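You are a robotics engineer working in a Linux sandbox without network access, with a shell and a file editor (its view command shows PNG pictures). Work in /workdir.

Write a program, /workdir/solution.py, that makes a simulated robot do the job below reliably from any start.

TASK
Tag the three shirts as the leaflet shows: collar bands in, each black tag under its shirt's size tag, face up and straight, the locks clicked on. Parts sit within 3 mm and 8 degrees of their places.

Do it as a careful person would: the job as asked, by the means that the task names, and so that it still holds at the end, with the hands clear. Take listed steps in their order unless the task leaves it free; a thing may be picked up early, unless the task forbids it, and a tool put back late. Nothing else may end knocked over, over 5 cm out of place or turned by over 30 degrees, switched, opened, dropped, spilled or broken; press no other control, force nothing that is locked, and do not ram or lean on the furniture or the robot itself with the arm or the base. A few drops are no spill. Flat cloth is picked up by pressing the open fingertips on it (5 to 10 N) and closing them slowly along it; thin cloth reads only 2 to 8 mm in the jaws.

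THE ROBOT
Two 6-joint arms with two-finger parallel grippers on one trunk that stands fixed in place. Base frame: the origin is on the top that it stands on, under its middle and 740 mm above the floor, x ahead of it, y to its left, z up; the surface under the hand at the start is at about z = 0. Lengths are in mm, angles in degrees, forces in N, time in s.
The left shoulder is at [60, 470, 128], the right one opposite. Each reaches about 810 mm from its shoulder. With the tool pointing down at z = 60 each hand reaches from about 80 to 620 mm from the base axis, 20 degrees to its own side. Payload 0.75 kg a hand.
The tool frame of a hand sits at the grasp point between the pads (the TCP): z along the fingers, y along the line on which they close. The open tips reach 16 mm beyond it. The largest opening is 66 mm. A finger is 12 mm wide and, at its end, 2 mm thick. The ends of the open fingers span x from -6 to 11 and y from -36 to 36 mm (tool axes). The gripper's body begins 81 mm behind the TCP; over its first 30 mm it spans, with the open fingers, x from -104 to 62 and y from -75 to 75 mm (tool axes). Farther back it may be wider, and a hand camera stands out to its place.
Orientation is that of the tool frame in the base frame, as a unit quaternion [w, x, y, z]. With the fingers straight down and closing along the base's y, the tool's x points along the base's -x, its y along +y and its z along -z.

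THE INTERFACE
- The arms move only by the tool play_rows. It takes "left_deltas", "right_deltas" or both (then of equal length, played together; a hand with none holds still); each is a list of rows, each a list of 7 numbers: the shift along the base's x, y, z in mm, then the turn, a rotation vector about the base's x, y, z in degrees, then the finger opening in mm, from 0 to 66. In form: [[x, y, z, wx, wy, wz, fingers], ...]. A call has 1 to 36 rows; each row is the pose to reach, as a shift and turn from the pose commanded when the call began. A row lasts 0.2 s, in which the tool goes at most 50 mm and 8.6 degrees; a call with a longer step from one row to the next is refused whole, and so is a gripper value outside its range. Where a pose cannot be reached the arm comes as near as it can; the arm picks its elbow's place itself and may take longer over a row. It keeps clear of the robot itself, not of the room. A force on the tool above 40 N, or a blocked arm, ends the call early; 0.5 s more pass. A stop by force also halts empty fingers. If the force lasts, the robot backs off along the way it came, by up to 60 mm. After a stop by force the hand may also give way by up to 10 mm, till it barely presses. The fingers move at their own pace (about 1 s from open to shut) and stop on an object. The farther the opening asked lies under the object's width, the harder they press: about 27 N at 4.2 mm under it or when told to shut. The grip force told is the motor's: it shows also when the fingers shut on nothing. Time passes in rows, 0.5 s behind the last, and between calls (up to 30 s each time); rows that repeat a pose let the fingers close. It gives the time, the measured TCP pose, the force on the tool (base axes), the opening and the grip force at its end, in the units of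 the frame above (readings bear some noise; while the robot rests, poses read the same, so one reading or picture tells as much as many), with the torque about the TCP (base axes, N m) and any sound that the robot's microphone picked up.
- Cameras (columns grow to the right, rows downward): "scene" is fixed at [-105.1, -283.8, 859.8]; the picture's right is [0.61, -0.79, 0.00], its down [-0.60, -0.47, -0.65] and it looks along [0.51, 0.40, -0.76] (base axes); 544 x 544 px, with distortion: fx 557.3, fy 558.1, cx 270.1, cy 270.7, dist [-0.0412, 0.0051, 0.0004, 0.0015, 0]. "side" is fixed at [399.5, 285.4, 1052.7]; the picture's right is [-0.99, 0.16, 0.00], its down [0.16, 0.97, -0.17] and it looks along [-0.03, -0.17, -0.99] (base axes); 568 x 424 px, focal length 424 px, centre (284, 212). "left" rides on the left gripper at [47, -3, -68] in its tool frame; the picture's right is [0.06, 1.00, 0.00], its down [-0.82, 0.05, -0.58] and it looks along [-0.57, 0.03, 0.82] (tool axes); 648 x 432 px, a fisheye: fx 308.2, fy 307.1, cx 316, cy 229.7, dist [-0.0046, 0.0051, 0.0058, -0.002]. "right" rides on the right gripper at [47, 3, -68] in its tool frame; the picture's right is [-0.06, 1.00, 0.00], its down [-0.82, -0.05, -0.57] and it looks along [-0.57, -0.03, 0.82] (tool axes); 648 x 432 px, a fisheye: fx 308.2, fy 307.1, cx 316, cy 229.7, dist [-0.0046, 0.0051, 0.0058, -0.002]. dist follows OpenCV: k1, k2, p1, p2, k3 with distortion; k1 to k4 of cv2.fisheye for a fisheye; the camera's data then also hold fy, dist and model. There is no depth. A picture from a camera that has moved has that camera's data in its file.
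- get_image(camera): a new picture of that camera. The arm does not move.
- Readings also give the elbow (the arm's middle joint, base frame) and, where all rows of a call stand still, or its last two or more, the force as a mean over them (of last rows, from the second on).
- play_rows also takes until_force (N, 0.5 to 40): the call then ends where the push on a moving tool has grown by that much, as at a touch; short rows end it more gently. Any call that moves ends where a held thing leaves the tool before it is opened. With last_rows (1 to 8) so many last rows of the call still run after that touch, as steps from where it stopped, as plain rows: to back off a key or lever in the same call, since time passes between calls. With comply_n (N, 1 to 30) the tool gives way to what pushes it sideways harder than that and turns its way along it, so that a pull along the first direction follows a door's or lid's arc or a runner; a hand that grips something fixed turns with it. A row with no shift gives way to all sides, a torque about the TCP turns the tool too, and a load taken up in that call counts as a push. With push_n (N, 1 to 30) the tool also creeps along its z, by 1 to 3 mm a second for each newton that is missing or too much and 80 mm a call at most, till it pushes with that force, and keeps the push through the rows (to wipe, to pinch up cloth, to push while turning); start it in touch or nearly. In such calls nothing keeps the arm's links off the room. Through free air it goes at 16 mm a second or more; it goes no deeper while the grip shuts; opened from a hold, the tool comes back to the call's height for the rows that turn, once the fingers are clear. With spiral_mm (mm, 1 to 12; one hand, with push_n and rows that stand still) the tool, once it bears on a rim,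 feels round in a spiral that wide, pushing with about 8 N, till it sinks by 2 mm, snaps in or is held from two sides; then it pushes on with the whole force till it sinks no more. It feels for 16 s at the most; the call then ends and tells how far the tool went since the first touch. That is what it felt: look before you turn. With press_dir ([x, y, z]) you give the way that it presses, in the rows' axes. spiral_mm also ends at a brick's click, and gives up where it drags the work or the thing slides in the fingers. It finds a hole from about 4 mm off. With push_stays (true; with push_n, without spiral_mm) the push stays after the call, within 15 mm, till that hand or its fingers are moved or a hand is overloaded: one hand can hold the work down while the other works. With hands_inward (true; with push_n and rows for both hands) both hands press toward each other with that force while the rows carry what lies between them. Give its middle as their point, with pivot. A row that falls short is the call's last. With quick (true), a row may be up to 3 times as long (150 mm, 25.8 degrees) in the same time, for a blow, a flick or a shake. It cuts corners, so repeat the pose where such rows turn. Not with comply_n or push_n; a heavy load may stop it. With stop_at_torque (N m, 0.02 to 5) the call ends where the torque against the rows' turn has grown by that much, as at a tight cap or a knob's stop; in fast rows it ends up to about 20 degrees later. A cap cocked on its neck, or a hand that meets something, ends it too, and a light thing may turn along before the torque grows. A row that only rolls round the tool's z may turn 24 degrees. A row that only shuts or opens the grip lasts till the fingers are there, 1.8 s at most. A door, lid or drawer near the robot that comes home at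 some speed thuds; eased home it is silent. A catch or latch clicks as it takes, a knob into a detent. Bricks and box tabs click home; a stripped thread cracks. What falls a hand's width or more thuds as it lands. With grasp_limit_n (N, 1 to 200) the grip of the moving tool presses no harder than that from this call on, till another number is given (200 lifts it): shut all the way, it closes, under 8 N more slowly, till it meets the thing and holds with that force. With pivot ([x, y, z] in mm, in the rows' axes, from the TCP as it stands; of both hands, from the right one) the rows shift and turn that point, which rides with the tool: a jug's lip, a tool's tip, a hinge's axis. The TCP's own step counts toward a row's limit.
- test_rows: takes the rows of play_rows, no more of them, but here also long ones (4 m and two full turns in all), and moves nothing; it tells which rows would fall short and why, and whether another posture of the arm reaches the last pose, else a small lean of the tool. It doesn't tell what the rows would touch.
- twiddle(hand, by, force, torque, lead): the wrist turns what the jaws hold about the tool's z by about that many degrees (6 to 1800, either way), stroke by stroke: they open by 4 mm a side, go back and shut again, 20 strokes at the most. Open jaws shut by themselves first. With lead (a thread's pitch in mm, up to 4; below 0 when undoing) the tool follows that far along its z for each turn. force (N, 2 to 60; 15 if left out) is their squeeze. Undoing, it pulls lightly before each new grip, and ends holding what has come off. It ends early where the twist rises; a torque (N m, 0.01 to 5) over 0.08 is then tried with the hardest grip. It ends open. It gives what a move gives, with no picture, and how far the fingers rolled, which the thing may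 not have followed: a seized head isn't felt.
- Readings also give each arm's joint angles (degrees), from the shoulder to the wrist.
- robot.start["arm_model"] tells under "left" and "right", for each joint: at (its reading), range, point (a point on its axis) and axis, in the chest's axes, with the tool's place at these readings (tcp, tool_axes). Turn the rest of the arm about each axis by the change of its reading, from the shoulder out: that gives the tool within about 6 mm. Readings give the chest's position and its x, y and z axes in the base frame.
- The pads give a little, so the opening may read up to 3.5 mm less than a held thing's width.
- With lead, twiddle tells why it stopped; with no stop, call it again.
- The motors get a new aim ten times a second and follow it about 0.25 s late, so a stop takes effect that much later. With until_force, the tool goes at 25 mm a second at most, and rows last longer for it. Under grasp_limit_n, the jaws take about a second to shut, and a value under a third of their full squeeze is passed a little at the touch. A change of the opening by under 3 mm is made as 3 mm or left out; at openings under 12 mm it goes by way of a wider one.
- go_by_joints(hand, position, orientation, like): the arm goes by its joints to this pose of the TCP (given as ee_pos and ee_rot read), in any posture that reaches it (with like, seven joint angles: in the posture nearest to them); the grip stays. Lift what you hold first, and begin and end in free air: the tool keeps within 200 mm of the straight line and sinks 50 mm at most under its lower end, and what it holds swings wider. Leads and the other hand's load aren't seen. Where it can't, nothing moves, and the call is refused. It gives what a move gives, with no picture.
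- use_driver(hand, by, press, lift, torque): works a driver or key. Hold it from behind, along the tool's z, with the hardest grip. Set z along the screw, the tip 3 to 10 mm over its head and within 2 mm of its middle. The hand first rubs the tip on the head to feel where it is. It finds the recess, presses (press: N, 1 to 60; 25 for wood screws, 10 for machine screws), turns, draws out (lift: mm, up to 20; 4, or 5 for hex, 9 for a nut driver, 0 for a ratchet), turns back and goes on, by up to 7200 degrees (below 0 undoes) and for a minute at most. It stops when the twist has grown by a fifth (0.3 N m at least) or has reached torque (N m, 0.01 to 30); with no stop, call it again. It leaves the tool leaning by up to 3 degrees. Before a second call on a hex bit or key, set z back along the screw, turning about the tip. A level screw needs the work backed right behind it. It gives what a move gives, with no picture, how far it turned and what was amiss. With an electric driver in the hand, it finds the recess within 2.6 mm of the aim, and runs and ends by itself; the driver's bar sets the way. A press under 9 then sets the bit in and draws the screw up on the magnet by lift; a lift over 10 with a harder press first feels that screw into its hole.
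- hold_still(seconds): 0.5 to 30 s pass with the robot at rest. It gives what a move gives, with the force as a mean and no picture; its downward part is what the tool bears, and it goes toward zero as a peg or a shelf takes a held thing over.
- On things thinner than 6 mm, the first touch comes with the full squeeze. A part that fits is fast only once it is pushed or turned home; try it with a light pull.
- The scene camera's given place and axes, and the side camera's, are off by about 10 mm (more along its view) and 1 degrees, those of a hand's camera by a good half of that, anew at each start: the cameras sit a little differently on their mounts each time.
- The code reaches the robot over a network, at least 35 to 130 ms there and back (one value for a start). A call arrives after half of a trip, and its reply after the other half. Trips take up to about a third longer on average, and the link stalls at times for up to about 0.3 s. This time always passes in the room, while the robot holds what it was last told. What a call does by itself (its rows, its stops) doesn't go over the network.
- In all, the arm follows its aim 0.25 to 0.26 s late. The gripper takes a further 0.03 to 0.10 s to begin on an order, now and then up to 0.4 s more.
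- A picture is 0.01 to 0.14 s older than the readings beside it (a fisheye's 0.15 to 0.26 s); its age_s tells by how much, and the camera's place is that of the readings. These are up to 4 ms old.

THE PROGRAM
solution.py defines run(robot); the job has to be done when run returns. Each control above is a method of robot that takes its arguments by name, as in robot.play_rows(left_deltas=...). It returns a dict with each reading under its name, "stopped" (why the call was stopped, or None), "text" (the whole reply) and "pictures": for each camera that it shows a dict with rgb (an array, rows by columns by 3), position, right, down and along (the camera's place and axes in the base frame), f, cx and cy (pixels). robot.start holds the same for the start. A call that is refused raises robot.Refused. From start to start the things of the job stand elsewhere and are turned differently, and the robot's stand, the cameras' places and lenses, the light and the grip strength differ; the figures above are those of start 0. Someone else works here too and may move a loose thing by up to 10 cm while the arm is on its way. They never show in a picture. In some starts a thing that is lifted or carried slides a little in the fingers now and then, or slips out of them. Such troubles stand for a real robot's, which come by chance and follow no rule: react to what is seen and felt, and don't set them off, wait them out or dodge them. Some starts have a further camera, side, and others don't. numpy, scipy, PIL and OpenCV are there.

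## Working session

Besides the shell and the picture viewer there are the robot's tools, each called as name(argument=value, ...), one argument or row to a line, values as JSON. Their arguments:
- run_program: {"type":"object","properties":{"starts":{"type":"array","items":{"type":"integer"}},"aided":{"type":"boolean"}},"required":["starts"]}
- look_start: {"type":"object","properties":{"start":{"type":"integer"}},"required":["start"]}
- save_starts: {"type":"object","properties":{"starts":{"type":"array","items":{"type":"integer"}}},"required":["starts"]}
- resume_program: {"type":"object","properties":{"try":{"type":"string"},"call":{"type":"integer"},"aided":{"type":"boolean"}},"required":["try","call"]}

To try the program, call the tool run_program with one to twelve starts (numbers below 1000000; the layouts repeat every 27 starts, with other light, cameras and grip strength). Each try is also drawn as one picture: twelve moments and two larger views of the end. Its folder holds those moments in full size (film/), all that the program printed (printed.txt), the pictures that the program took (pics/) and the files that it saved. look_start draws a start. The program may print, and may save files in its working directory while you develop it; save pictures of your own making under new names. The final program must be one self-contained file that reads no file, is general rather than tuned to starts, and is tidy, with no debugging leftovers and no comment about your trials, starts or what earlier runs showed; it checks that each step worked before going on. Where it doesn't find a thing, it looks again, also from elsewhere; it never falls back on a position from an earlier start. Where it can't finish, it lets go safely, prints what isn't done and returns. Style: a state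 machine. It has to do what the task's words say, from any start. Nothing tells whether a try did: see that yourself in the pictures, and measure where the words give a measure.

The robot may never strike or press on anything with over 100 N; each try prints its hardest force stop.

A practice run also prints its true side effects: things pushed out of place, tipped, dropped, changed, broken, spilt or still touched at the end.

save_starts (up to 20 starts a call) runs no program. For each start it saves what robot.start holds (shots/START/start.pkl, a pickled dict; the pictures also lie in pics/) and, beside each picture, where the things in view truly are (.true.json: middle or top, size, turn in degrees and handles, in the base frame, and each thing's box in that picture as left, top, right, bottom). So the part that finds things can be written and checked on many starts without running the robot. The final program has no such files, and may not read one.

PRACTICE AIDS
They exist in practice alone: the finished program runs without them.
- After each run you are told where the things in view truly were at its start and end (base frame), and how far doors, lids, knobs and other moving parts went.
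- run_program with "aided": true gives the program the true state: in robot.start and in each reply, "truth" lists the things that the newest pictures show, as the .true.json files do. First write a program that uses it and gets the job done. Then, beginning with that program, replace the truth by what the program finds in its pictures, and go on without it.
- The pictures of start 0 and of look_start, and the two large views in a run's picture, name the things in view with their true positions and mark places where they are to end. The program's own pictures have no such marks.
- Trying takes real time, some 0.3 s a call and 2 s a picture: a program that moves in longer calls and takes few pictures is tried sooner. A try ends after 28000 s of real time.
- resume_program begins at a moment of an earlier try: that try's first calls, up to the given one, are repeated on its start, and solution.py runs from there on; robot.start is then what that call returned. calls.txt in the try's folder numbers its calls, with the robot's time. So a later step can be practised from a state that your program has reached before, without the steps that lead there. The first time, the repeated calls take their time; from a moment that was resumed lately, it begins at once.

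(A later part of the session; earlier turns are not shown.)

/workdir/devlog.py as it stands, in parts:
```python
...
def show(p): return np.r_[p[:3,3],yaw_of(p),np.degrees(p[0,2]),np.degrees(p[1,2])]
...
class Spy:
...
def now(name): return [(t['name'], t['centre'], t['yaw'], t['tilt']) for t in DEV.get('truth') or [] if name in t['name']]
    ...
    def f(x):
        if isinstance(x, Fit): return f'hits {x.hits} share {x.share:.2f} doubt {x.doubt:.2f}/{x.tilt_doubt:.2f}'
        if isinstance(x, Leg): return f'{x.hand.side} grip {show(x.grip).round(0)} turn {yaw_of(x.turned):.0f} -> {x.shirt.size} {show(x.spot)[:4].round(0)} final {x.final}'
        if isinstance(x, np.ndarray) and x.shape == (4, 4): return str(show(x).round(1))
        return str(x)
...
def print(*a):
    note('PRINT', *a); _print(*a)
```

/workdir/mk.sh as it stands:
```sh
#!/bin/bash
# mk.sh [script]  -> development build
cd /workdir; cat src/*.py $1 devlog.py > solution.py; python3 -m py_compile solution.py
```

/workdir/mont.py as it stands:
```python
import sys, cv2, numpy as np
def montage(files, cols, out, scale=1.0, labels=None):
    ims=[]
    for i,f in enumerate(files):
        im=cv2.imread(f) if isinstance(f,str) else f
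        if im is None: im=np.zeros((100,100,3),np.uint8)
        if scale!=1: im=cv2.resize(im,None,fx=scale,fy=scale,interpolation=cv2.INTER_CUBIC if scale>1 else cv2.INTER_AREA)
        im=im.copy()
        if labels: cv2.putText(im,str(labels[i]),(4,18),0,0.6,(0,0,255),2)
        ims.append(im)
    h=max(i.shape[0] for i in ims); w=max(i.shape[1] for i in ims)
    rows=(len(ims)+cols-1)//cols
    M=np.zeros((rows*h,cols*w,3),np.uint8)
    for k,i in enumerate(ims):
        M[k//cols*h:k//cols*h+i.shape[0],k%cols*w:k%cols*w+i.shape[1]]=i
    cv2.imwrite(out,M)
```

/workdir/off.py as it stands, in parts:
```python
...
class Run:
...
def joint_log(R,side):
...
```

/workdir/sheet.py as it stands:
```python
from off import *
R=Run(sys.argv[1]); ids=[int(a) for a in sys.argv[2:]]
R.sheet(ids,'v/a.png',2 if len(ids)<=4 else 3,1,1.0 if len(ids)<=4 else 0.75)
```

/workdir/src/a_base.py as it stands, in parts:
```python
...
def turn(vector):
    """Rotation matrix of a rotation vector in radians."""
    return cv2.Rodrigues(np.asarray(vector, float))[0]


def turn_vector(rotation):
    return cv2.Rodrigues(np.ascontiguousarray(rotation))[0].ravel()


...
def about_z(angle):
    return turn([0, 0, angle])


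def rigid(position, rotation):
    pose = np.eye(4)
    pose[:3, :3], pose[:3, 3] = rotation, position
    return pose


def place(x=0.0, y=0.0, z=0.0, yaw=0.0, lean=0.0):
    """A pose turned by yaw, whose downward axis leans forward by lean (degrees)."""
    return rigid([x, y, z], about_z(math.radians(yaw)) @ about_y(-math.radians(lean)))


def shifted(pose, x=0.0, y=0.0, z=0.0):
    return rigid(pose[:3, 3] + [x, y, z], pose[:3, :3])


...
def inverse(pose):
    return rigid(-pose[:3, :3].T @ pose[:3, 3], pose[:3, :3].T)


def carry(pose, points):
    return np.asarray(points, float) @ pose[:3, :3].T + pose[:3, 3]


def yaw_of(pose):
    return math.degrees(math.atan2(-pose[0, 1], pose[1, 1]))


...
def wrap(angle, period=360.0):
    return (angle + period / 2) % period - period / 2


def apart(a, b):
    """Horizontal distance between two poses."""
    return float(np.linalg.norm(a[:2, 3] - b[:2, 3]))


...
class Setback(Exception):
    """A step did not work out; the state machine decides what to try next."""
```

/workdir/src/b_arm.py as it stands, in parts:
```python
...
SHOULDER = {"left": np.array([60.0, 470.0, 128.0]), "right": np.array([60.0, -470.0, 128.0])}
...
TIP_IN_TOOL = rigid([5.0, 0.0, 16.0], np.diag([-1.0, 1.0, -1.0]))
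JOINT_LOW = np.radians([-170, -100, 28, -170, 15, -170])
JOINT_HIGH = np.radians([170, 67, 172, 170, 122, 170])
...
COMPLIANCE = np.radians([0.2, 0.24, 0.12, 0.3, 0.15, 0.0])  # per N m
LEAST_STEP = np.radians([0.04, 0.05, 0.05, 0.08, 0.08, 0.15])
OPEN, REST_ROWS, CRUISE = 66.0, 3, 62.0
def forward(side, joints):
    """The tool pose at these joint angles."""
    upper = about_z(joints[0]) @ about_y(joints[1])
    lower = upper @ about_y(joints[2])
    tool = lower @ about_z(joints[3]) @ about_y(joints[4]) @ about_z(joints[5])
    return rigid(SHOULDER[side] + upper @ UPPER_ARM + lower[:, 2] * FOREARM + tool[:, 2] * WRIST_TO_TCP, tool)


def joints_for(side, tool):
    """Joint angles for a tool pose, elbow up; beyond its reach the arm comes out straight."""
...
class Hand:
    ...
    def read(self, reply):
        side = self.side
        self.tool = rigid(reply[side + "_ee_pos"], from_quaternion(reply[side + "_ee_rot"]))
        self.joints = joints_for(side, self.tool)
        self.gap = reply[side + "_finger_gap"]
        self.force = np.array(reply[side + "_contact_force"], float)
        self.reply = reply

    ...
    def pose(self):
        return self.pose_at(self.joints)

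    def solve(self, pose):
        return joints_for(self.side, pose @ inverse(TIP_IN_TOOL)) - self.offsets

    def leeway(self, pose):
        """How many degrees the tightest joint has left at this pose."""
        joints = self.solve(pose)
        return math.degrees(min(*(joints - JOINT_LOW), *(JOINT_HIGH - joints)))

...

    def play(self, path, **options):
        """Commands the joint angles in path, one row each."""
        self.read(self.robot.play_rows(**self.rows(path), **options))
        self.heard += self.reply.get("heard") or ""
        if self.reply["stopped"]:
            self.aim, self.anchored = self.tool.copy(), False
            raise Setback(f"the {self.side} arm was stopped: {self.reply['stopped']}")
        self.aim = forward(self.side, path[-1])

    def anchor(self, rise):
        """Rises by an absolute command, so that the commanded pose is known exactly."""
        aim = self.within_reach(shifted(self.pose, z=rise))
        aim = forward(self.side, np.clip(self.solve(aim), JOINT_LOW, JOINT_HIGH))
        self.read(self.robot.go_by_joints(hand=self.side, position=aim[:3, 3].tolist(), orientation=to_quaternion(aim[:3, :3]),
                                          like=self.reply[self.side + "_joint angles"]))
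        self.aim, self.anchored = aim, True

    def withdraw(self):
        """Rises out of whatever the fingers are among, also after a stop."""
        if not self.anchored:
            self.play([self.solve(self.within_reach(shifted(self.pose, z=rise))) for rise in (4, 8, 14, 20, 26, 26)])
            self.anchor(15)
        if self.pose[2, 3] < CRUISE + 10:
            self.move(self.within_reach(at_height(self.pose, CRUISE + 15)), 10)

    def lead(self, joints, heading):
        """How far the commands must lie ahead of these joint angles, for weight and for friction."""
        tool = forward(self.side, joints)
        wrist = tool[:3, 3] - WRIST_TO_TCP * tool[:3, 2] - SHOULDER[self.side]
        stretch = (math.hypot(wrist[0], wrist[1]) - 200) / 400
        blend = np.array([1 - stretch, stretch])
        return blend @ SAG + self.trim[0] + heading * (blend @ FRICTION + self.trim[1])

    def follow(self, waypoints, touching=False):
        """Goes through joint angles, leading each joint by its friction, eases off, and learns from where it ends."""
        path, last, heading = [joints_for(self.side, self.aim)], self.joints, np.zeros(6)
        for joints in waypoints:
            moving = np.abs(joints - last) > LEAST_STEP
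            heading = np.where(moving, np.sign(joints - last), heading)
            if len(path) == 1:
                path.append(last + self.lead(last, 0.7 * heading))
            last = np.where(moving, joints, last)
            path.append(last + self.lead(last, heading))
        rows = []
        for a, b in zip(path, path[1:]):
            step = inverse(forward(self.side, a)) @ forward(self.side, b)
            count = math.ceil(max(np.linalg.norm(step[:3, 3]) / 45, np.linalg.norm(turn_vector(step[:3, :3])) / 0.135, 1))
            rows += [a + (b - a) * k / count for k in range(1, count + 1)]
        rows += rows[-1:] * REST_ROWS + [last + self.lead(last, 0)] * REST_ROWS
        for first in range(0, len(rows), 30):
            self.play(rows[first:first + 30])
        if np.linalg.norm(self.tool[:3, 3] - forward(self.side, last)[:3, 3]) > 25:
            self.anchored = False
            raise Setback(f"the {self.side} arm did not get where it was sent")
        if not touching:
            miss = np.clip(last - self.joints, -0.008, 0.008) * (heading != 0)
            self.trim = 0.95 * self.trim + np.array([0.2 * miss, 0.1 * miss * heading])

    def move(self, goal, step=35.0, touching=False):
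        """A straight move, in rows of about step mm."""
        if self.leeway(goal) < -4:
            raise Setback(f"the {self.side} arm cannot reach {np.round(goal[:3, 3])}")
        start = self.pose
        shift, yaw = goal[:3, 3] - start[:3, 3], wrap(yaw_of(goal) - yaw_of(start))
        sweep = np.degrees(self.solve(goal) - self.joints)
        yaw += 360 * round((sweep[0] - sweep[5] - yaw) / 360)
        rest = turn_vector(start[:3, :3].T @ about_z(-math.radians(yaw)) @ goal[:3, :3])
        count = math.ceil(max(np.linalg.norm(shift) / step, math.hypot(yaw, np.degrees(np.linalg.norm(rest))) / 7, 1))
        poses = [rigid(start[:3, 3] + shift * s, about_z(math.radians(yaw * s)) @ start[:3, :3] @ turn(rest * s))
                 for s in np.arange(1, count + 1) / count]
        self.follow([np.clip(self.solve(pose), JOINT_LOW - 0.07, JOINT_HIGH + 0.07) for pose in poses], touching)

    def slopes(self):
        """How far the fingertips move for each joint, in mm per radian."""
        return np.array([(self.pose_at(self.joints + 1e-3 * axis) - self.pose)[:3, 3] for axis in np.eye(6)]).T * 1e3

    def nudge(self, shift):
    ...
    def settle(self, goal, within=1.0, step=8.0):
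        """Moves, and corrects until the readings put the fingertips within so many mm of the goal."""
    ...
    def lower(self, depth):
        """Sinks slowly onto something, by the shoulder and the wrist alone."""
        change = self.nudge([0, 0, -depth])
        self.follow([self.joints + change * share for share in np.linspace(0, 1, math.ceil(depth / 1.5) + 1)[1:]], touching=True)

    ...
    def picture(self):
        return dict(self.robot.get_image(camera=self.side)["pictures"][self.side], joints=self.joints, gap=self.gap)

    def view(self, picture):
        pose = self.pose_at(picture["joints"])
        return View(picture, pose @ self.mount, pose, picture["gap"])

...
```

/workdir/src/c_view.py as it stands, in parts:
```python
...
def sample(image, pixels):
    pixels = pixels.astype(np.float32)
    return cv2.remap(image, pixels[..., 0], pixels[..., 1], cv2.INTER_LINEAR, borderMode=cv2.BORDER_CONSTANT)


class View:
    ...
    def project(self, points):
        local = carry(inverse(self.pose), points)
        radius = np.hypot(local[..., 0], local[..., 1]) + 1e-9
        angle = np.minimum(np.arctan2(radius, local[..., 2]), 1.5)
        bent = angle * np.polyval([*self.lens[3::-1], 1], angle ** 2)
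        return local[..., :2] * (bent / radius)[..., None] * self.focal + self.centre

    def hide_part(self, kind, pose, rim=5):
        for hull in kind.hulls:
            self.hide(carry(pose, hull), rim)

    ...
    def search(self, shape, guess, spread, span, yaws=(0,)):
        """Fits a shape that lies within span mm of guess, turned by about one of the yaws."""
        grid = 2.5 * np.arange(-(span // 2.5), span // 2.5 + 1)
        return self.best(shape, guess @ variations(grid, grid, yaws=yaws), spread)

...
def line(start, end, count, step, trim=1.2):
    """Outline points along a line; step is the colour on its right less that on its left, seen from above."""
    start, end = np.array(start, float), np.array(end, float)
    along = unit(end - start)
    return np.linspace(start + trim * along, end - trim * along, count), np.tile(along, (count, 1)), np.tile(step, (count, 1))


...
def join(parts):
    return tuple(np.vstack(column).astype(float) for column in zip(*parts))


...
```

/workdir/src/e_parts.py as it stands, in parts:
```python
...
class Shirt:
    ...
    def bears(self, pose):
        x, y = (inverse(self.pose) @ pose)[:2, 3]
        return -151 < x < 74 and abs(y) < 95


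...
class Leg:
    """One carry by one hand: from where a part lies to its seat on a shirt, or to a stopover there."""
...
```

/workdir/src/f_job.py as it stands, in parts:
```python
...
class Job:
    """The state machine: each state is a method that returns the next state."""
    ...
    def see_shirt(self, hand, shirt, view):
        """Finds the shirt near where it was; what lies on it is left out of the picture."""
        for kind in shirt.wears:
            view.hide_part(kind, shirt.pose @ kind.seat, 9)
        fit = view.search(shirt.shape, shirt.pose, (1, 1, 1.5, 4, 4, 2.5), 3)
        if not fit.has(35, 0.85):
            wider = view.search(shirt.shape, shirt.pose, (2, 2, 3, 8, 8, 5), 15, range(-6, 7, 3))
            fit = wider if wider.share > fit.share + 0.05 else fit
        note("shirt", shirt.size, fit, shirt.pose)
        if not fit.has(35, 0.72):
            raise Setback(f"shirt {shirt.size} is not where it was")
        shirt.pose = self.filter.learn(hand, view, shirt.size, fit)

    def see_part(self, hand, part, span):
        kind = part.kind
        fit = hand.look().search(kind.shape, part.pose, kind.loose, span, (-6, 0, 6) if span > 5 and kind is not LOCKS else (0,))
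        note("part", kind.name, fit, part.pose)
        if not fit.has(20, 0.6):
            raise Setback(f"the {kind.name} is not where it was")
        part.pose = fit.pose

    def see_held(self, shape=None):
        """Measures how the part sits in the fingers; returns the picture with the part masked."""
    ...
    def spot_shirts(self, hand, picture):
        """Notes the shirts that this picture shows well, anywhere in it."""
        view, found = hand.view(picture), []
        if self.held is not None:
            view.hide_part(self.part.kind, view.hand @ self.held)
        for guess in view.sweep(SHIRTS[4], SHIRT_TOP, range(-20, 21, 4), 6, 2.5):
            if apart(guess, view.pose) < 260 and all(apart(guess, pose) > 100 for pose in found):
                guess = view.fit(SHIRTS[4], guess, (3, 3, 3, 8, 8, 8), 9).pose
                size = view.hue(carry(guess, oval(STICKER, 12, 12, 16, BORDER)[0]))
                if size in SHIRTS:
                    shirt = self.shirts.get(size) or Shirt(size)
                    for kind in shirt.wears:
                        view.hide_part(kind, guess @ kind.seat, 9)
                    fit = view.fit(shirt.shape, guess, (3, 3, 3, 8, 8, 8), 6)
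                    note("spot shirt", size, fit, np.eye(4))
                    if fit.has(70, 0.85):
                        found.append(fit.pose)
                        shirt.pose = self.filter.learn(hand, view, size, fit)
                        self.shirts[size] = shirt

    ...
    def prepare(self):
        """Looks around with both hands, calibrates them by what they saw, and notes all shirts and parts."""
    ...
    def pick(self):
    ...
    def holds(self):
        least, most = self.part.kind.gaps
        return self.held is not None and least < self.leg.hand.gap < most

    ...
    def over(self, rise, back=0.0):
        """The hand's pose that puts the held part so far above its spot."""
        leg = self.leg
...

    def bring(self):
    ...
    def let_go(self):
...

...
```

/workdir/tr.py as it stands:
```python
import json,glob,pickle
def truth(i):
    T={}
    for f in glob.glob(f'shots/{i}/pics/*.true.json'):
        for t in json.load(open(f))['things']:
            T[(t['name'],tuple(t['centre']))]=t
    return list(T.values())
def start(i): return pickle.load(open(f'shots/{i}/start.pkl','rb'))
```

```bash
cd /workdir && cat > slips.py <<'E'
from off import *
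import re
for d in [x for g in sys.argv[1:] for x in sorted(glob.glob('runs/'+g))]:
    D=pickle.load(open(d+'/log.pkl','rb')); n=0; t0=0; out=[]
    T=[0]
    for c in D['calls']: T.append(c[2].get('time_s') or T[-1])
    for l in D['notes']:
        c=int(l.split()[0][1:]); t=T[c]
        if ' gap ' in l: n+=1; t0=t
        m=re.search(r'held (.*) hits (\d+) share ([\d.]+).*\[(.*)\]',l)
        if m:
            v=np.array(m[4].split(),float)
            if np.abs(v[:3]).max()>3 or np.abs(v[3:]).max()>4: out.append(f'   #{n} +{t-t0:.0f}s c{c} {m[1]} s{m[3]} {v}')
        if 'left the tool' in l: out.append(f'   #{n} +{t-t0:.1f}s t={t:.0f} c{c} DROP')
    print(d,len(out)); print('\n'.join(out[:10])) if out else 0
E
python3 slips.py '033_*' '024_start[56]' '028_*' | sed -E 's/  +/ /g; s/\[ /[/g; s/ \]/]/g'; python3 sheet.py 033_start14 84 85 86 87 94 113
```

```text
runs/033_start13 0
runs/033_start14 4
 #5 +9.8s t=255 c133 DROP
 #9 +7s c208 size 8 tag s0.96 [-0.1 -0.1 -4.4 -0.1 1. 0.3]
 #10 +2.3s t=427 c222 DROP
 #16 +7s c360 lock s0.76 [2.3 -0.1 -1.3 0. 9.8 0.1]
runs/033_start15 1
 #4 +4s c111 collar band s0.99 [-2.2 0.6 -0. -4.8 0. 0.1]
runs/033_start16 0
runs/033_start17 2
 #8 +6.6s t=385 c195 DROP
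 #16 +11s c395 lock s0.84 [2.6 -0. -1.1 -0. 9.8 0.]
runs/033_start18 1
 #5 +3s c132 black tag s0.97 [6.1 0.9 0.3 0.3 2. 0.9]
runs/033_start19 0
runs/033_start20 0
runs/024_start5 1
 #7 +7.4s t=309 c189 DROP
runs/024_start6 3
 #7 +2s c212 black tag s0.94 [6.2 0.6 -2.4 -0.1 2.5 -0.5]
 #10 +5.3s t=457 c287 DROP
 #11 +11.9s t=496 c312 DROP
runs/028_start10 0
runs/028_start11 1
 #2 +4s c66 collar band s0.94 [-3.2 1.5 0.9 -8.3 -0.3 1.4]
runs/028_start12 2
 #13 +7s c332 lock s0.72 [-4.4 0.2 3.6 0. -0.5 -0.]
 #13 +12s c335 lock s1.00 [3.5 -0.2 -3.3 0. 0.3 0.]
runs/028_start7 0
runs/028_start8 0
runs/028_start9 1
 #6 +16s c160 black tag s0.89 [-0. -0.1 3.5 -0.1 -3. 0.8]
```

View /workdir/v/a.png

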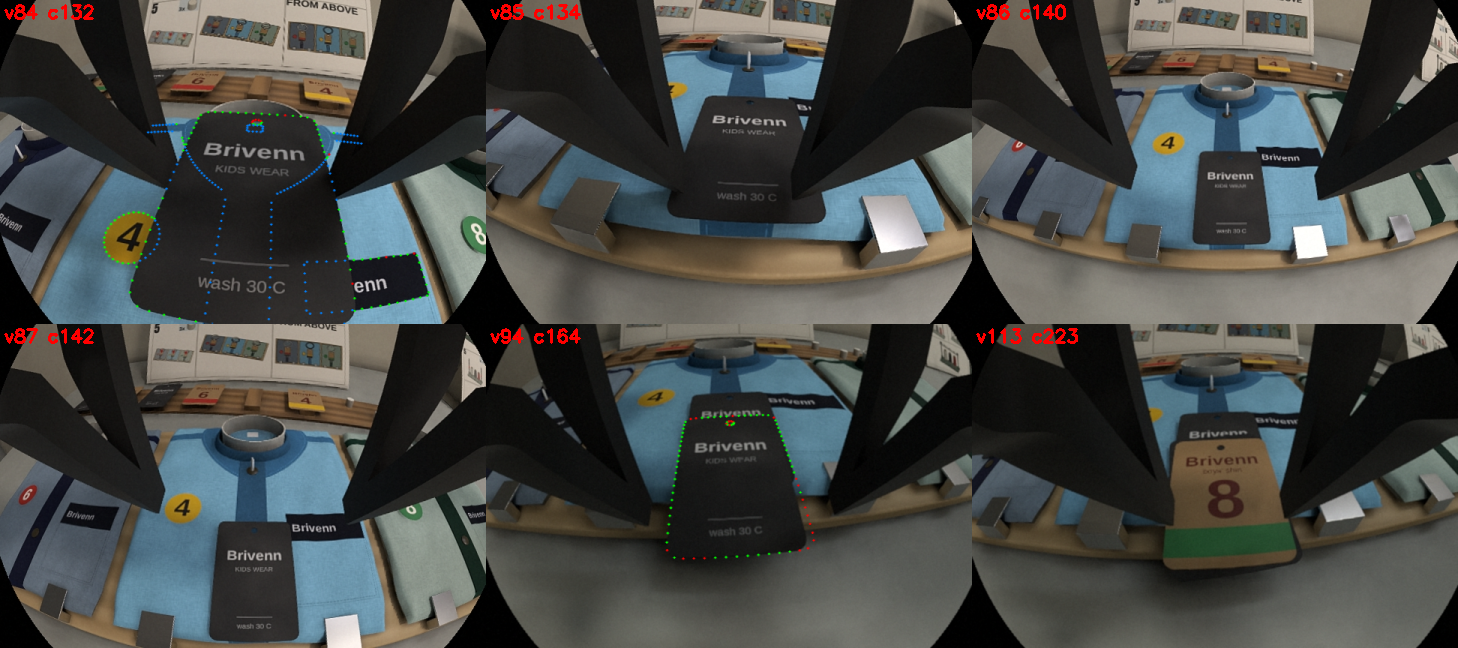

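```bash
cd /workdir && cat e9.py | head -60; python3 - <<'E'
from off import *
R=Run('033_start13')
print('\n'.join(l[:140] for l in R.D['notes'][-22:] if 'filter' not in l))
L=[e for e in joint_log(R,'left') if 'cmd' in e]
for e in L[-4:]: print(e['call'],(e['tool']@TIP_IN_TOOL)[:3,3].round(0),'q',e['q'].round(0),'cmd',e['cmd'][0].round(0),e['cmd'][-1].round(0), e['r']['left_joint angles'],[l for l in e['r']['text'].split('\n') if not l.startswith(("left", "right", "chest", "time"))])
E
```

```text
def run(robot):
    job = Job(robot); job.prepare()
    kind = SIZE_TAGS[4]; part = job.part = next(p for p in job.parts if p.kind is kind)
    hand = job.hands["right"]; shirt = job.shirts[8]
    job.leg = Leg(hand, place(kind.middle, 0, -4, 0, 20), place(), shirt, kind.seat, True)
    job.pick()
    for name, spot in (("table", place(400, -345, 1.0)), ("placket", shirt.pose @ place(-30, 0, 3)), ("cloth", shirt.pose @ place(-40, -52, 1))):
        for lean, over in ((0, 0.4), (15, 0.4), (0, 1.0), (15, 1.0)):
            if job.held is not None:
                hand.travel(shifted(spot, z=30) @ inverse(job.held)); hand.settle(shifted(spot, z=7) @ inverse(job.held)); job.let_go(); part.pose = spot
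            grip = place(kind.middle, 0, 0, 0, lean)
            hand.move(shifted(part.pose @ grip, z=30)); job.see_part(hand, part, 12)
            hand.settle(shifted(part.pose @ grip, z=4), 1.0); job.see_part(hand, part, 3)
            goal = levelled(part.pose) @ grip
            hand.move(shifted(goal, z=-3.5), 2)
            q = hand.solve(shifted(hand.pose, z=-over)); hand.play([q + hand.lead(q, 0)] * 4)
            a = show(inverse(part.pose) @ hand.pose).round(1); f = hand.force
            job.held = inverse(hand.pose) @ part.pose
            hand.opening = 0.0; hand.play([joints_for("right", hand.aim)] * 3, grasp_limit_n=4)
            gap = hand.gap
            try:
                if not job.holds(): raise Setback("missed")
                hand.move(shifted(hand.pose, z=15), 3); job.see_held()
                print(name, lean, over, a[2:], f, gap, "OK", show(job.held).round(1))
                if over == 0.4 and lean == 15: break
            except Setback as e:
                print(name, lean, over, a[2:], f, gap, str(e)[:40]); hand.look(); job.held = None
                hand.move(shifted(hand.pose, z=20), 4); hand.grip(OPEN); hand.anchor(10)
        if job.held is None: break
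c77 v71 shirt 4 hits 108 share 0.99 doubt 0.47/0.48 [-0.3  0.8 -1.3  0.   0.1  0.1]
c80 v72 held collar band hits 72 share 0.95 doubt 0.47/0.65 [ 0.   0.1 -0.1 -0.8  0.1  0. ]
c80 v72 shirt 4 hits 87 share 1.00 doubt 0.55/0.58 [ 0.6 -0.   0.5 -0.2  0.4 -0.2]
c84 v73 held collar band hits 55 share 0.98 doubt 0.99/1.11 [ 0.1  0.   0.2  0.2 -0.1  0.7]
c84 v73 shirt 4 hits 79 share 1.00 doubt 0.55/0.60 [ 0.1  0.3 -0.1  0.1  0.1  0.1]
c84 v73 band [-0.3 -0.8  5.3  0.  -0.3  0.8]
c90 v74 shirt 4 hits 153 share 0.99 doubt 0.24/0.22 [-0.7 -0.4 -1.1  0.1 -0.5  0.1]
c90 v75 check collar band hits 114 share 0.98 doubt 0.54/1.61 [-0.4 -0.3  0.4 -0.1 -0.1  0.1] [([363.0, 164.0, 32.0], -96.0, 0)]
c90 v75 choose collar band left grip [-14.  27.  -6.  40.   8.   6.] turn -0 -> 8 [46.  0. 20. -0.] final True
c91 v75 PRINT Setback: the left arm did not get where it was sent
c92 v76 PRINT Setback: row 1 steps farther than a row can; nothing moved
c93 v77 PRINT Setback: row 1 steps farther than a row can; nothing moved
c94 v78 PRINT Setback: row 1 steps farther than a row can; nothing moved
c95 v79 PRINT Setback: row 1 steps farther than a row can; nothing moved
c96 v80 PRINT Setback: row 1 steps farther than a row can; nothing moved
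c97 v81 PRINT Setback: row 1 steps farther than a row can; nothing moved
c98 v82 PRINT Setback: row 1 steps farther than a row can; nothing moved
c99 v82 PRINT Setback: row 1 steps farther than a row can; nothing moved
87 [363. 191.  66.] q [-47.  11. 105.  10.  57. -49.] cmd [-47.  12. 106.  11.  52. -50.] [-47.  11. 104.  10.  57. -49.] [46.6, 11.3, 0.0, 104.9, -10.2, 56.5, 49.3] []
88 [363. 190.  66.] q [-47.  11. 105.  10.  56. -49.] cmd [-47.  11. 104.  10.  57. -49.] [-47.  11. 104.  10.  57. -49.] [46.6, 11.3, 0.0, 104.9, -9.9, 56.5, 49.3] []
89 [286. 165.  85.] q [-61.   3. 113.  16.  56. -64.] cmd [-47.   9. 105.  10.  56. -49.] [-61.   2. 113.  17.  55. -64.] [60.5, 2.9, 0.0, 113.1, -16.4, 55.5, 63.5] []
91 [189. 448.  79.] q [-12. -41. 150.   2.  70. -32.] cmd [-60.   1. 113.  16.  56. -64.] [ 60. -26. 142.   7.  71.  21.] [11.6, -40.6, 0.0, 150.0, -1.9, 70.2, 32.5] []
```

```bash
cd /workdir && python3 - <<'E'
p='src/b_arm.py'; s=open(p).read()
a=s.index('    def play(self'); b=s.index('    def anchor(')
s=s[:a]+'''    def play(self, path, **options):
        """Commands the joint angles in path, one row each, with more rows between those that lie far apart."""
        rows = []
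        for a, b in zip([joints_for(self.side, self.aim), *path], path):
            step = inverse(forward(self.side, a)) @ forward(self.side, b)
            count = math.ceil(max(np.linalg.norm(step[:3, 3]) / 45, np.linalg.norm(turn_vector(step[:3, :3])) / 0.135, 1))
            rows += [a + (b - a) * k / count for k in range(1, count + 1)]
        for batch in (rows[first:first + 30] for first in range(0, len(rows), 30)):
            self.read(self.robot.play_rows(**self.rows(batch), **options))
            self.heard += self.reply.get("heard") or ""
            if self.reply["stopped"]:
                self.aim, self.anchored = self.tool.copy(), False
                raise Setback(f"the {self.side} arm was stopped: {self.reply['stopped']}")
            self.aim = forward(self.side, batch[-1])

'''+s[b:]
a=s.index('        path, last, heading = [joints_for'); b=s.index('        if np.linalg.norm(self.tool[:3, 3] - forward(self.side, last)')
s=s[:a]+'''        path, last, heading = [], self.joints, np.zeros(6)
        for joints in waypoints:
            moving = np.abs(joints - last) > LEAST_STEP
            heading = np.where(moving, np.sign(joints - last), heading)
            path = path or [last + self.lead(last, 0.7 * heading)]
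            last = np.where(moving, joints, last)
            path.append(last + self.lead(last, heading))
        self.play(path + path[-1:] * REST_ROWS + [last + self.lead(last, 0)] * REST_ROWS)
'''+s[b:]
a=s.index('    def move(self'); b=s.index('    def slopes(')
s=s[:a]+'''    def move(self, goal, step=35.0, touching=False):
        """A direct move that bends round the shoulder, in rows of about step mm."""
        if self.leeway(goal) < -4:
            raise Setback(f"the {self.side} arm cannot reach {np.round(goal[:3, 3])}")
        start, shoulder = self.pose, SHOULDER[self.side]
        ends = np.array([(math.atan2(y, x), math.hypot(x, y), z) for x, y, z in (start[:3, 3] - shoulder, goal[:3, 3] - shoulder)])
        sweep, yaw = np.degrees(self.solve(goal) - self.joints), wrap(yaw_of(goal) - yaw_of(start))
        yaw += 360 * round((sweep[0] - sweep[5] - yaw) / 360)
        rest = turn_vector(start[:3, :3].T @ about_z(-math.radians(yaw)) @ goal[:3, :3])
        count = math.ceil(max(np.linalg.norm((goal - start)[:3, 3]) / step, math.hypot(yaw, np.degrees(np.linalg.norm(rest))) / 7, 1))
        poses = []
        for share in np.arange(1, count + 1) / count:
            bearing, radius, z = ends[0] + share * (ends[1] - ends[0])
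            poses.append(rigid(shoulder + about_z(bearing) @ [radius, 0, z],
                               about_z(math.radians(yaw * share)) @ start[:3, :3] @ turn(rest * share)))
        self.follow([np.clip(self.solve(pose), JOINT_LOW - 0.07, JOINT_HIGH + 0.07) for pose in poses], touching)

'''+s[b:]
open(p,'w').write(s)
E
cat > e11.py <<'E'
def tag_truth(hand, shirt, kind):
    hand.picture()
    ts = now("tag") 
    ts = [t for t in ts if "lock" not in t[0] and "rack" not in t[0] and "leaf" not in t[0]]
    t = min(ts, key=lambda t: math.dist(t[1][:2], hand.pose[:2, 3]))
    return t[1:]
def run(robot):
    job = Job(robot); job.prepare()
    tags = sorted([p for p in job.parts if isinstance(p.kind, Tag)], key=lambda p: -p.pose[1, 3])
    trials = [("placket", 6, "left", place(-35, 0, 3), [(12, 3), (0, 3), (12, 8)]),
              ("body", 6, "left", place(-35, -55, -1), [(12, 2), (0, 2), (12, 8), (0, 8), (25, 8)]),
              ("half", 4, "left", place(-35, 28, 2), [(12, 2), (0, 2), (12, 8), (0, 8)])]
    for (name, size, side, spot, variants), part in zip(trials, tags):
        hand, shirt, kind = job.hands[side], job.shirts[size], part.kind
        job.part, job.leg = part, Leg(hand, place(kind.middle, 0, -4, 0, 16), place(), shirt, spot, False)
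        job.pick(); job.bring()
        for lean, force in variants:
            if job.held is not None:
                hand.move(job.over(25)); hand.settle(job.over(6), 1.5); job.let_go(); part.pose = shirt.pose @ spot
            grip = place(kind.middle, 0, 0, 0, lean)
            hand.move(shifted(part.pose @ grip, z=30))
            try:
                job.see_part(hand, part, 12)
                hand.settle(shifted(part.pose @ grip, z=6), 1.0); job.see_part(hand, part, 3)
            except Setback as e: print(e)
            rest = show(inverse(shirt.pose) @ part.pose).round(1)
            hand.lower(11)
            joints = hand.joints
            hand.play([joints + hand.lead(joints, np.array([0, 1, 0.5, 0, 0, 0])) - COMPLIANCE * hand.slopes()[2] / 1000 * force] * 4)
            a = show(inverse(part.pose) @ hand.pose).round(1); f = hand.force
            job.held = inverse(hand.pose) @ part.pose
            hand.grip(0.0, 4.0); gap = hand.gap
            try:
                if not job.holds(): raise Setback("missed")
                hand.move(shifted(hand.pose, z=18), 3, touching=True); job.see_held()
                print(name, rest, lean, force, a[2], f[2], gap, "OK", show(job.held).round(1))
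            except Setback as e:
                print(name, rest, lean, force, a[2], f[2], gap, str(e)[:60]); job.held = None
                hand.withdraw(); hand.grip(OPEN)
        if job.held is not None:
            hand.move(job.over(25)); hand.settle(job.over(6), 1.5); job.let_go()
E
./mk.sh e11.py
```

```text
(no output)
```

run_program(
  starts=[15],
  aided=true,
)

```text
start 15: the program ran to its end; ended at 205 s after 102 calls; force stops 0; side effects: size tag is still touched; picture: runs/034_start15/film.png
truly, at the start (base frame, mm): shirt board middle [272.0, 72.0, 20.0], turned -87.0 degrees; collar band middle [218.0, 500.0, 10.0], turned -73.0 degrees; black hang tag middle [491.0, 319.0, 14.0], turned -89.0 degrees; size six tag middle [498.0, 73.0, 14.0], turned -89.0 degrees; collar band middle [317.0, 497.0, 10.0], turned -100.0 degrees; black hang tag middle [495.0, 155.0, 14.0], turned -89.0 degrees; size four tag middle [504.0, -91.0, 14.0], turned -89.0 degrees; collar band middle [446.0, 481.0, 10.0], turned -70.0 degrees; black hang tag middle [498.0, -9.0, 14.0], turned -89.0 degrees; size eight tag middle [493.0, 237.0, 14.0], turned -89.0 degrees; tag lock middle [523.0, -171.0, 12.0], turned 91.0 degrees; tag lock middle [487.0, -213.0, 12.0], turned 91.0 degrees; tag lock middle [524.0, -255.0, 12.0], turned 91.0 degrees; thumb nut middle [310.0, -425.0, 7.0], turned 90.0 degrees; tag rack middle [500.0, 39.0, 7.0], turned -89.0 degrees; eyelet middle [370.0, -425.0, 8.0], turned 90.0 degrees
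truly, at the end (base frame, mm): shirt board middle [272.0, 72.0, 20.0], turned -87.0 degrees; collar band middle [218.0, 500.0, 10.0], turned -73.0 degrees; black hang tag middle [227.0, 283.0, 25.0], turned -87.0 degrees; size six tag middle [498.0, 73.0, 14.0], turned -89.0 degrees; collar band middle [317.0, 497.0, 10.0], turned -100.0 degrees; black hang tag middle [495.0, 155.0, 14.0], turned -89.0 degrees; size four tag middle [504.0, -91.0, 14.0], turned -89.0 degrees; collar band middle [446.0, 481.0, 10.0], turned -70.0 degrees; black hang tag middle [498.0, -9.0, 14.0], turned -89.0 degrees; size eight tag middle [260.0, 231.0, 64.0], turned -87.0 degrees; tag lock middle [523.0, -171.0, 12.0], turned 91.0 degrees; tag lock middle [487.0, -213.0, 12.0], turned 91.0 degrees; tag lock middle [524.0, -255.0, 12.0], turned 91.0 degrees; thumb nut middle [310.0, -425.0, 7.0], turned 90.0 degrees; thumb nut middle [250.0, -425.0, 7.0], turned 90.0 degrees; eyelet middle [370.0, -425.0, 8.0], turned 90.0 degrees
placket [-33.7  -0.8   2.6   0.1  -0.1   0.2] 12 3 -1.7 6.3 54.7 OK [37.2 -0.  -5.6 -0.  11.4  0.5]
placket [-33.9   0.5   2.8   0.2  -0.    0.1] 0 3 -2.6 10.1 54.7 OK [37.  -0.1  3.1 -0.2 -0.7  0.9]
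placket [-35.7   0.5   2.7  -0.3  -0.2   0.2] 12 8 -1.8 9.6 54.7 OK [37.3 -0.1 -5.6 -0.1 11.5  0.4]
Traceback (most recent call last):
  File "solution.py", line 1362, in run
    try: _run(Spy(robot))
         ~~~~^^^^^^^^^^^^
  File "solution.py", line 1280, in run
    job.pick(); job.bring()
                ~~~~~~~~~^^
  File "solution.py", line 1115, in bring
    self.see_shirt(hand, leg.shirt, self.see_held())
    ~~~~~~~~~~~~~~^^^^^^^^^^^^^^^^^^^^^^^^^^^^^^^^^^
  File "solution.py", line 908, in see_shirt
    raise Setback(f"shirt {shirt.size} is not where it was")
<run_path>.Setback: shirt 6 is not where it was
```

```bash
cd /workdir && python3 - <<'E'
p='src/f_job.py'; s=open(p).read()
s=s.replace('''            view.hide_part(kind, shirt.pose @ kind.seat, 9)
        fit = view.search(shirt.shape, shirt.pose, (1, 1''','''            view.hide_part(kind, shirt.pose @ kind.seat, 9)
        for part in self.parts:
            if shirt.bears(part.pose) and not (part is self.part and self.held is not None):
                view.hide_part(part.kind, part.pose, 9)
        fit = view.search(shirt.shape, shirt.pose, (1, 1''')
open(p,'w').write(s)
p='e11.py'; s=open(p).read()
s=s.replace('''("placket", 6, "left", place(-35, 0, 3), [(12, 3), (0, 3), (12, 8)]),
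              ("body"''','''("body"''')
open(p,'w').write(s)
E
./mk.sh e11.py
```

```text
(no output)
```

run_program(
  starts=[15],
  aided=true,
)

```text
start 15: the program ran to its end; ended at 319 s after 165 calls; force stops 0; side effects: none; picture: runs/035_start15/film.png
truly, at the start (base frame, mm): shirt board middle [272.0, 72.0, 20.0], turned -87.0 degrees; collar band middle [218.0, 500.0, 10.0], turned -73.0 degrees; black hang tag middle [491.0, 319.0, 14.0], turned -89.0 degrees; size six tag middle [498.0, 73.0, 14.0], turned -89.0 degrees; collar band middle [317.0, 497.0, 10.0], turned -100.0 degrees; black hang tag middle [495.0, 155.0, 14.0], turned -89.0 degrees; size four tag middle [504.0, -91.0, 14.0], turned -89.0 degrees; collar band middle [446.0, 481.0, 10.0], turned -70.0 degrees; black hang tag middle [498.0, -9.0, 14.0], turned -89.0 degrees; size eight tag middle [493.0, 237.0, 14.0], turned -89.0 degrees; tag lock middle [523.0, -171.0, 12.0], turned 91.0 degrees; tag lock middle [487.0, -213.0, 12.0], turned 91.0 degrees; tag lock middle [524.0, -255.0, 12.0], turned 91.0 degrees; thumb nut middle [310.0, -425.0, 7.0], turned 90.0 degrees; tag rack middle [500.0, 39.0, 7.0], turned -89.0 degrees; eyelet middle [370.0, -425.0, 8.0], turned 90.0 degrees
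truly, at the end (base frame, mm): shirt board middle [272.0, 72.0, 20.0], turned -87.0 degrees; collar band middle [218.0, 500.0, 10.0], turned -73.0 degrees; black hang tag middle [230.0, 225.0, 22.0], turned -87.0 degrees; size six tag middle [498.0, 73.0, 14.0], turned -89.0 degrees; collar band middle [317.0, 497.0, 10.0], turned -100.0 degrees; black hang tag middle [495.0, 155.0, 14.0], turned -89.0 degrees; size four tag middle [504.0, -91.0, 14.0], turned -89.0 degrees; collar band middle [446.0, 481.0, 10.0], turned -70.0 degrees; black hang tag middle [498.0, -9.0, 14.0], turned -89.0 degrees; size eight tag middle [238.0, 103.0, 24.0], turned -88.0 degrees; tag lock middle [523.0, -171.0, 12.0], turned 91.0 degrees; tag lock middle [487.0, -213.0, 12.0], turned 91.0 degrees; tag lock middle [524.0, -255.0, 12.0], turned 91.0 degrees; thumb nut middle [310.0, -425.0, 7.0], turned 90.0 degrees; thumb nut middle [250.0, -425.0, 7.0], turned 90.0 degrees; eyelet middle [370.0, -425.0, 8.0], turned 90.0 degrees
body [-34.4 -54.6   0.7   0.5  -0.    0.3] 12 2 0.2 12.9 54.7 the left arm was stopped: stopped in row 4 (left hand): the 
body [-34.3 -55.4   1.    0.3   0.1   0.3] 0 2 -0.6 6.2 54.7 the left arm was stopped: stopped in row 4 (left hand): the 
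body [-34.5 -55.4   0.8   0.1   0.1   0.4] 12 8 0.1 16.3 63.2 missed
body [-34.2 -55.2   1.1   0.1   0.1   0. ] 0 8 -1.2 11.8 54.7 the left arm was stopped: stopped in row 4 (left hand): the 
body [-34.7 -56.3   0.6   0.3   0.1   0.4] 25 8 1.5 11.9 54.7 the left arm was stopped: stopped in row 4 (left hand): the 
half [-35.3  28.    1.5  -0.1   0.4   3.4] 12 2 0.0 4.9 54.7 the left arm was stopped: stopped in row 5 (left hand): the 
half [-35.1  28.6   1.5  -0.5   0.5   3.4] 0 2 -1.1 3.2 54.7 the left arm was stopped: stopped in row 5 (left hand): the 
half [-35.3  29.6   1.1  -0.7   0.4   3.4] 12 8 0.0 14.3 54.7 the left arm was stopped: stopped in row 4 (left hand): the 
half [-34.9  29.9   1.5  -1.1   0.5   3.4] 0 8 -0.8 15.5 54.6 the left arm was stopped: stopped in row 4 (left hand): the
```

```bash
cd /workdir && cat > t.py <<'E'
from off import *
def top(view, plane, x0,x1,y0,y1,s=0.5):
    xs,ys=np.arange(x1,x0,-s),np.arange(y1,y0,-s)
    P=np.stack([*np.meshgrid(xs,ys,indexing='ij'),np.zeros((len(xs),len(ys)))],-1)
    im=cv2.cvtColor(np.clip(255*(sample(view.image,view.project(carry(plane,P)))/255)**0.7,0,255).astype(np.uint8),cv2.COLOR_RGB2BGR)
    for x in range(x0//20*20+20,x1,20): cv2.line(im,(0,int((x1-x)/s)),(10,int((x1-x)/s)),(0,0,255)); cv2.putText(im,str(x),(12,int((x1-x)/s)+4),0,0.35,(0,0,255))
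    for y in range(y0//20*20+20,y1,20): cv2.line(im,(int((y1-y)/s),0),(int((y1-y)/s),10),(0,0,255)); cv2.putText(im,str(y),(int((y1-y)/s)-8,22),0,0.35,(0,0,255))
    return im
R=Run('033_start15'); ims=[]
fs=[f for f in R.fits if f['shape']=='SHIRTS[4]' and f['hits']>150 and f['share']>0.9]
f=min(fs[:12],key=lambda f:(inverse(f['pose'])@R.D['views'][f['view']]['pose'])[0,3]); print(f['view'],(inverse(f['pose'])@R.D['views'][f['view']]['pose'])[:3,3])
ims.append(top(R.view(f['view']),f['pose'],-180,100,-125,125))
f=[f for f in R.fits if f['shape']=='TAGS[6]' and f['fn']=='search' and f['share']>0.9][0]; print(f['view'],(inverse(f['pose'])@R.D['views'][f['view']]['pose'])[:3,3])
ims.append(top(R.view(f['view']),f['pose']@place(-31,0,-1),-140,140,-125,125))
cv2.imwrite('v/a.png',np.hstack(ims))
E
python3 t.py; python3 -c "
import tr
for t in tr.truth(15):
    if t['name'] in ('shirt board','tag rack'): print(t)"
```

```text
2 [-144.51   39.21  222.89]
114 [-97.68 -11.8  116.46]
{'name': 'shirt board', 'centre': [272.0, 72.0, 20.0], 'size': [650.0, 250.0, 39.0], 'yaw': -87.0, 'tilt': 0, 'foot_top_z': [0.0, 39.0], 'box': [-31, -38, 559, 193]}
{'name': 'tag rack', 'centre': [500.0, 39.0, 7.0], 'size': [640.0, 90.0, 14.0], 'yaw': -89.0, 'tilt': 0, 'foot_top_z': [0.0, 14.0], 'box': [39, 195, 436, 261]}
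```

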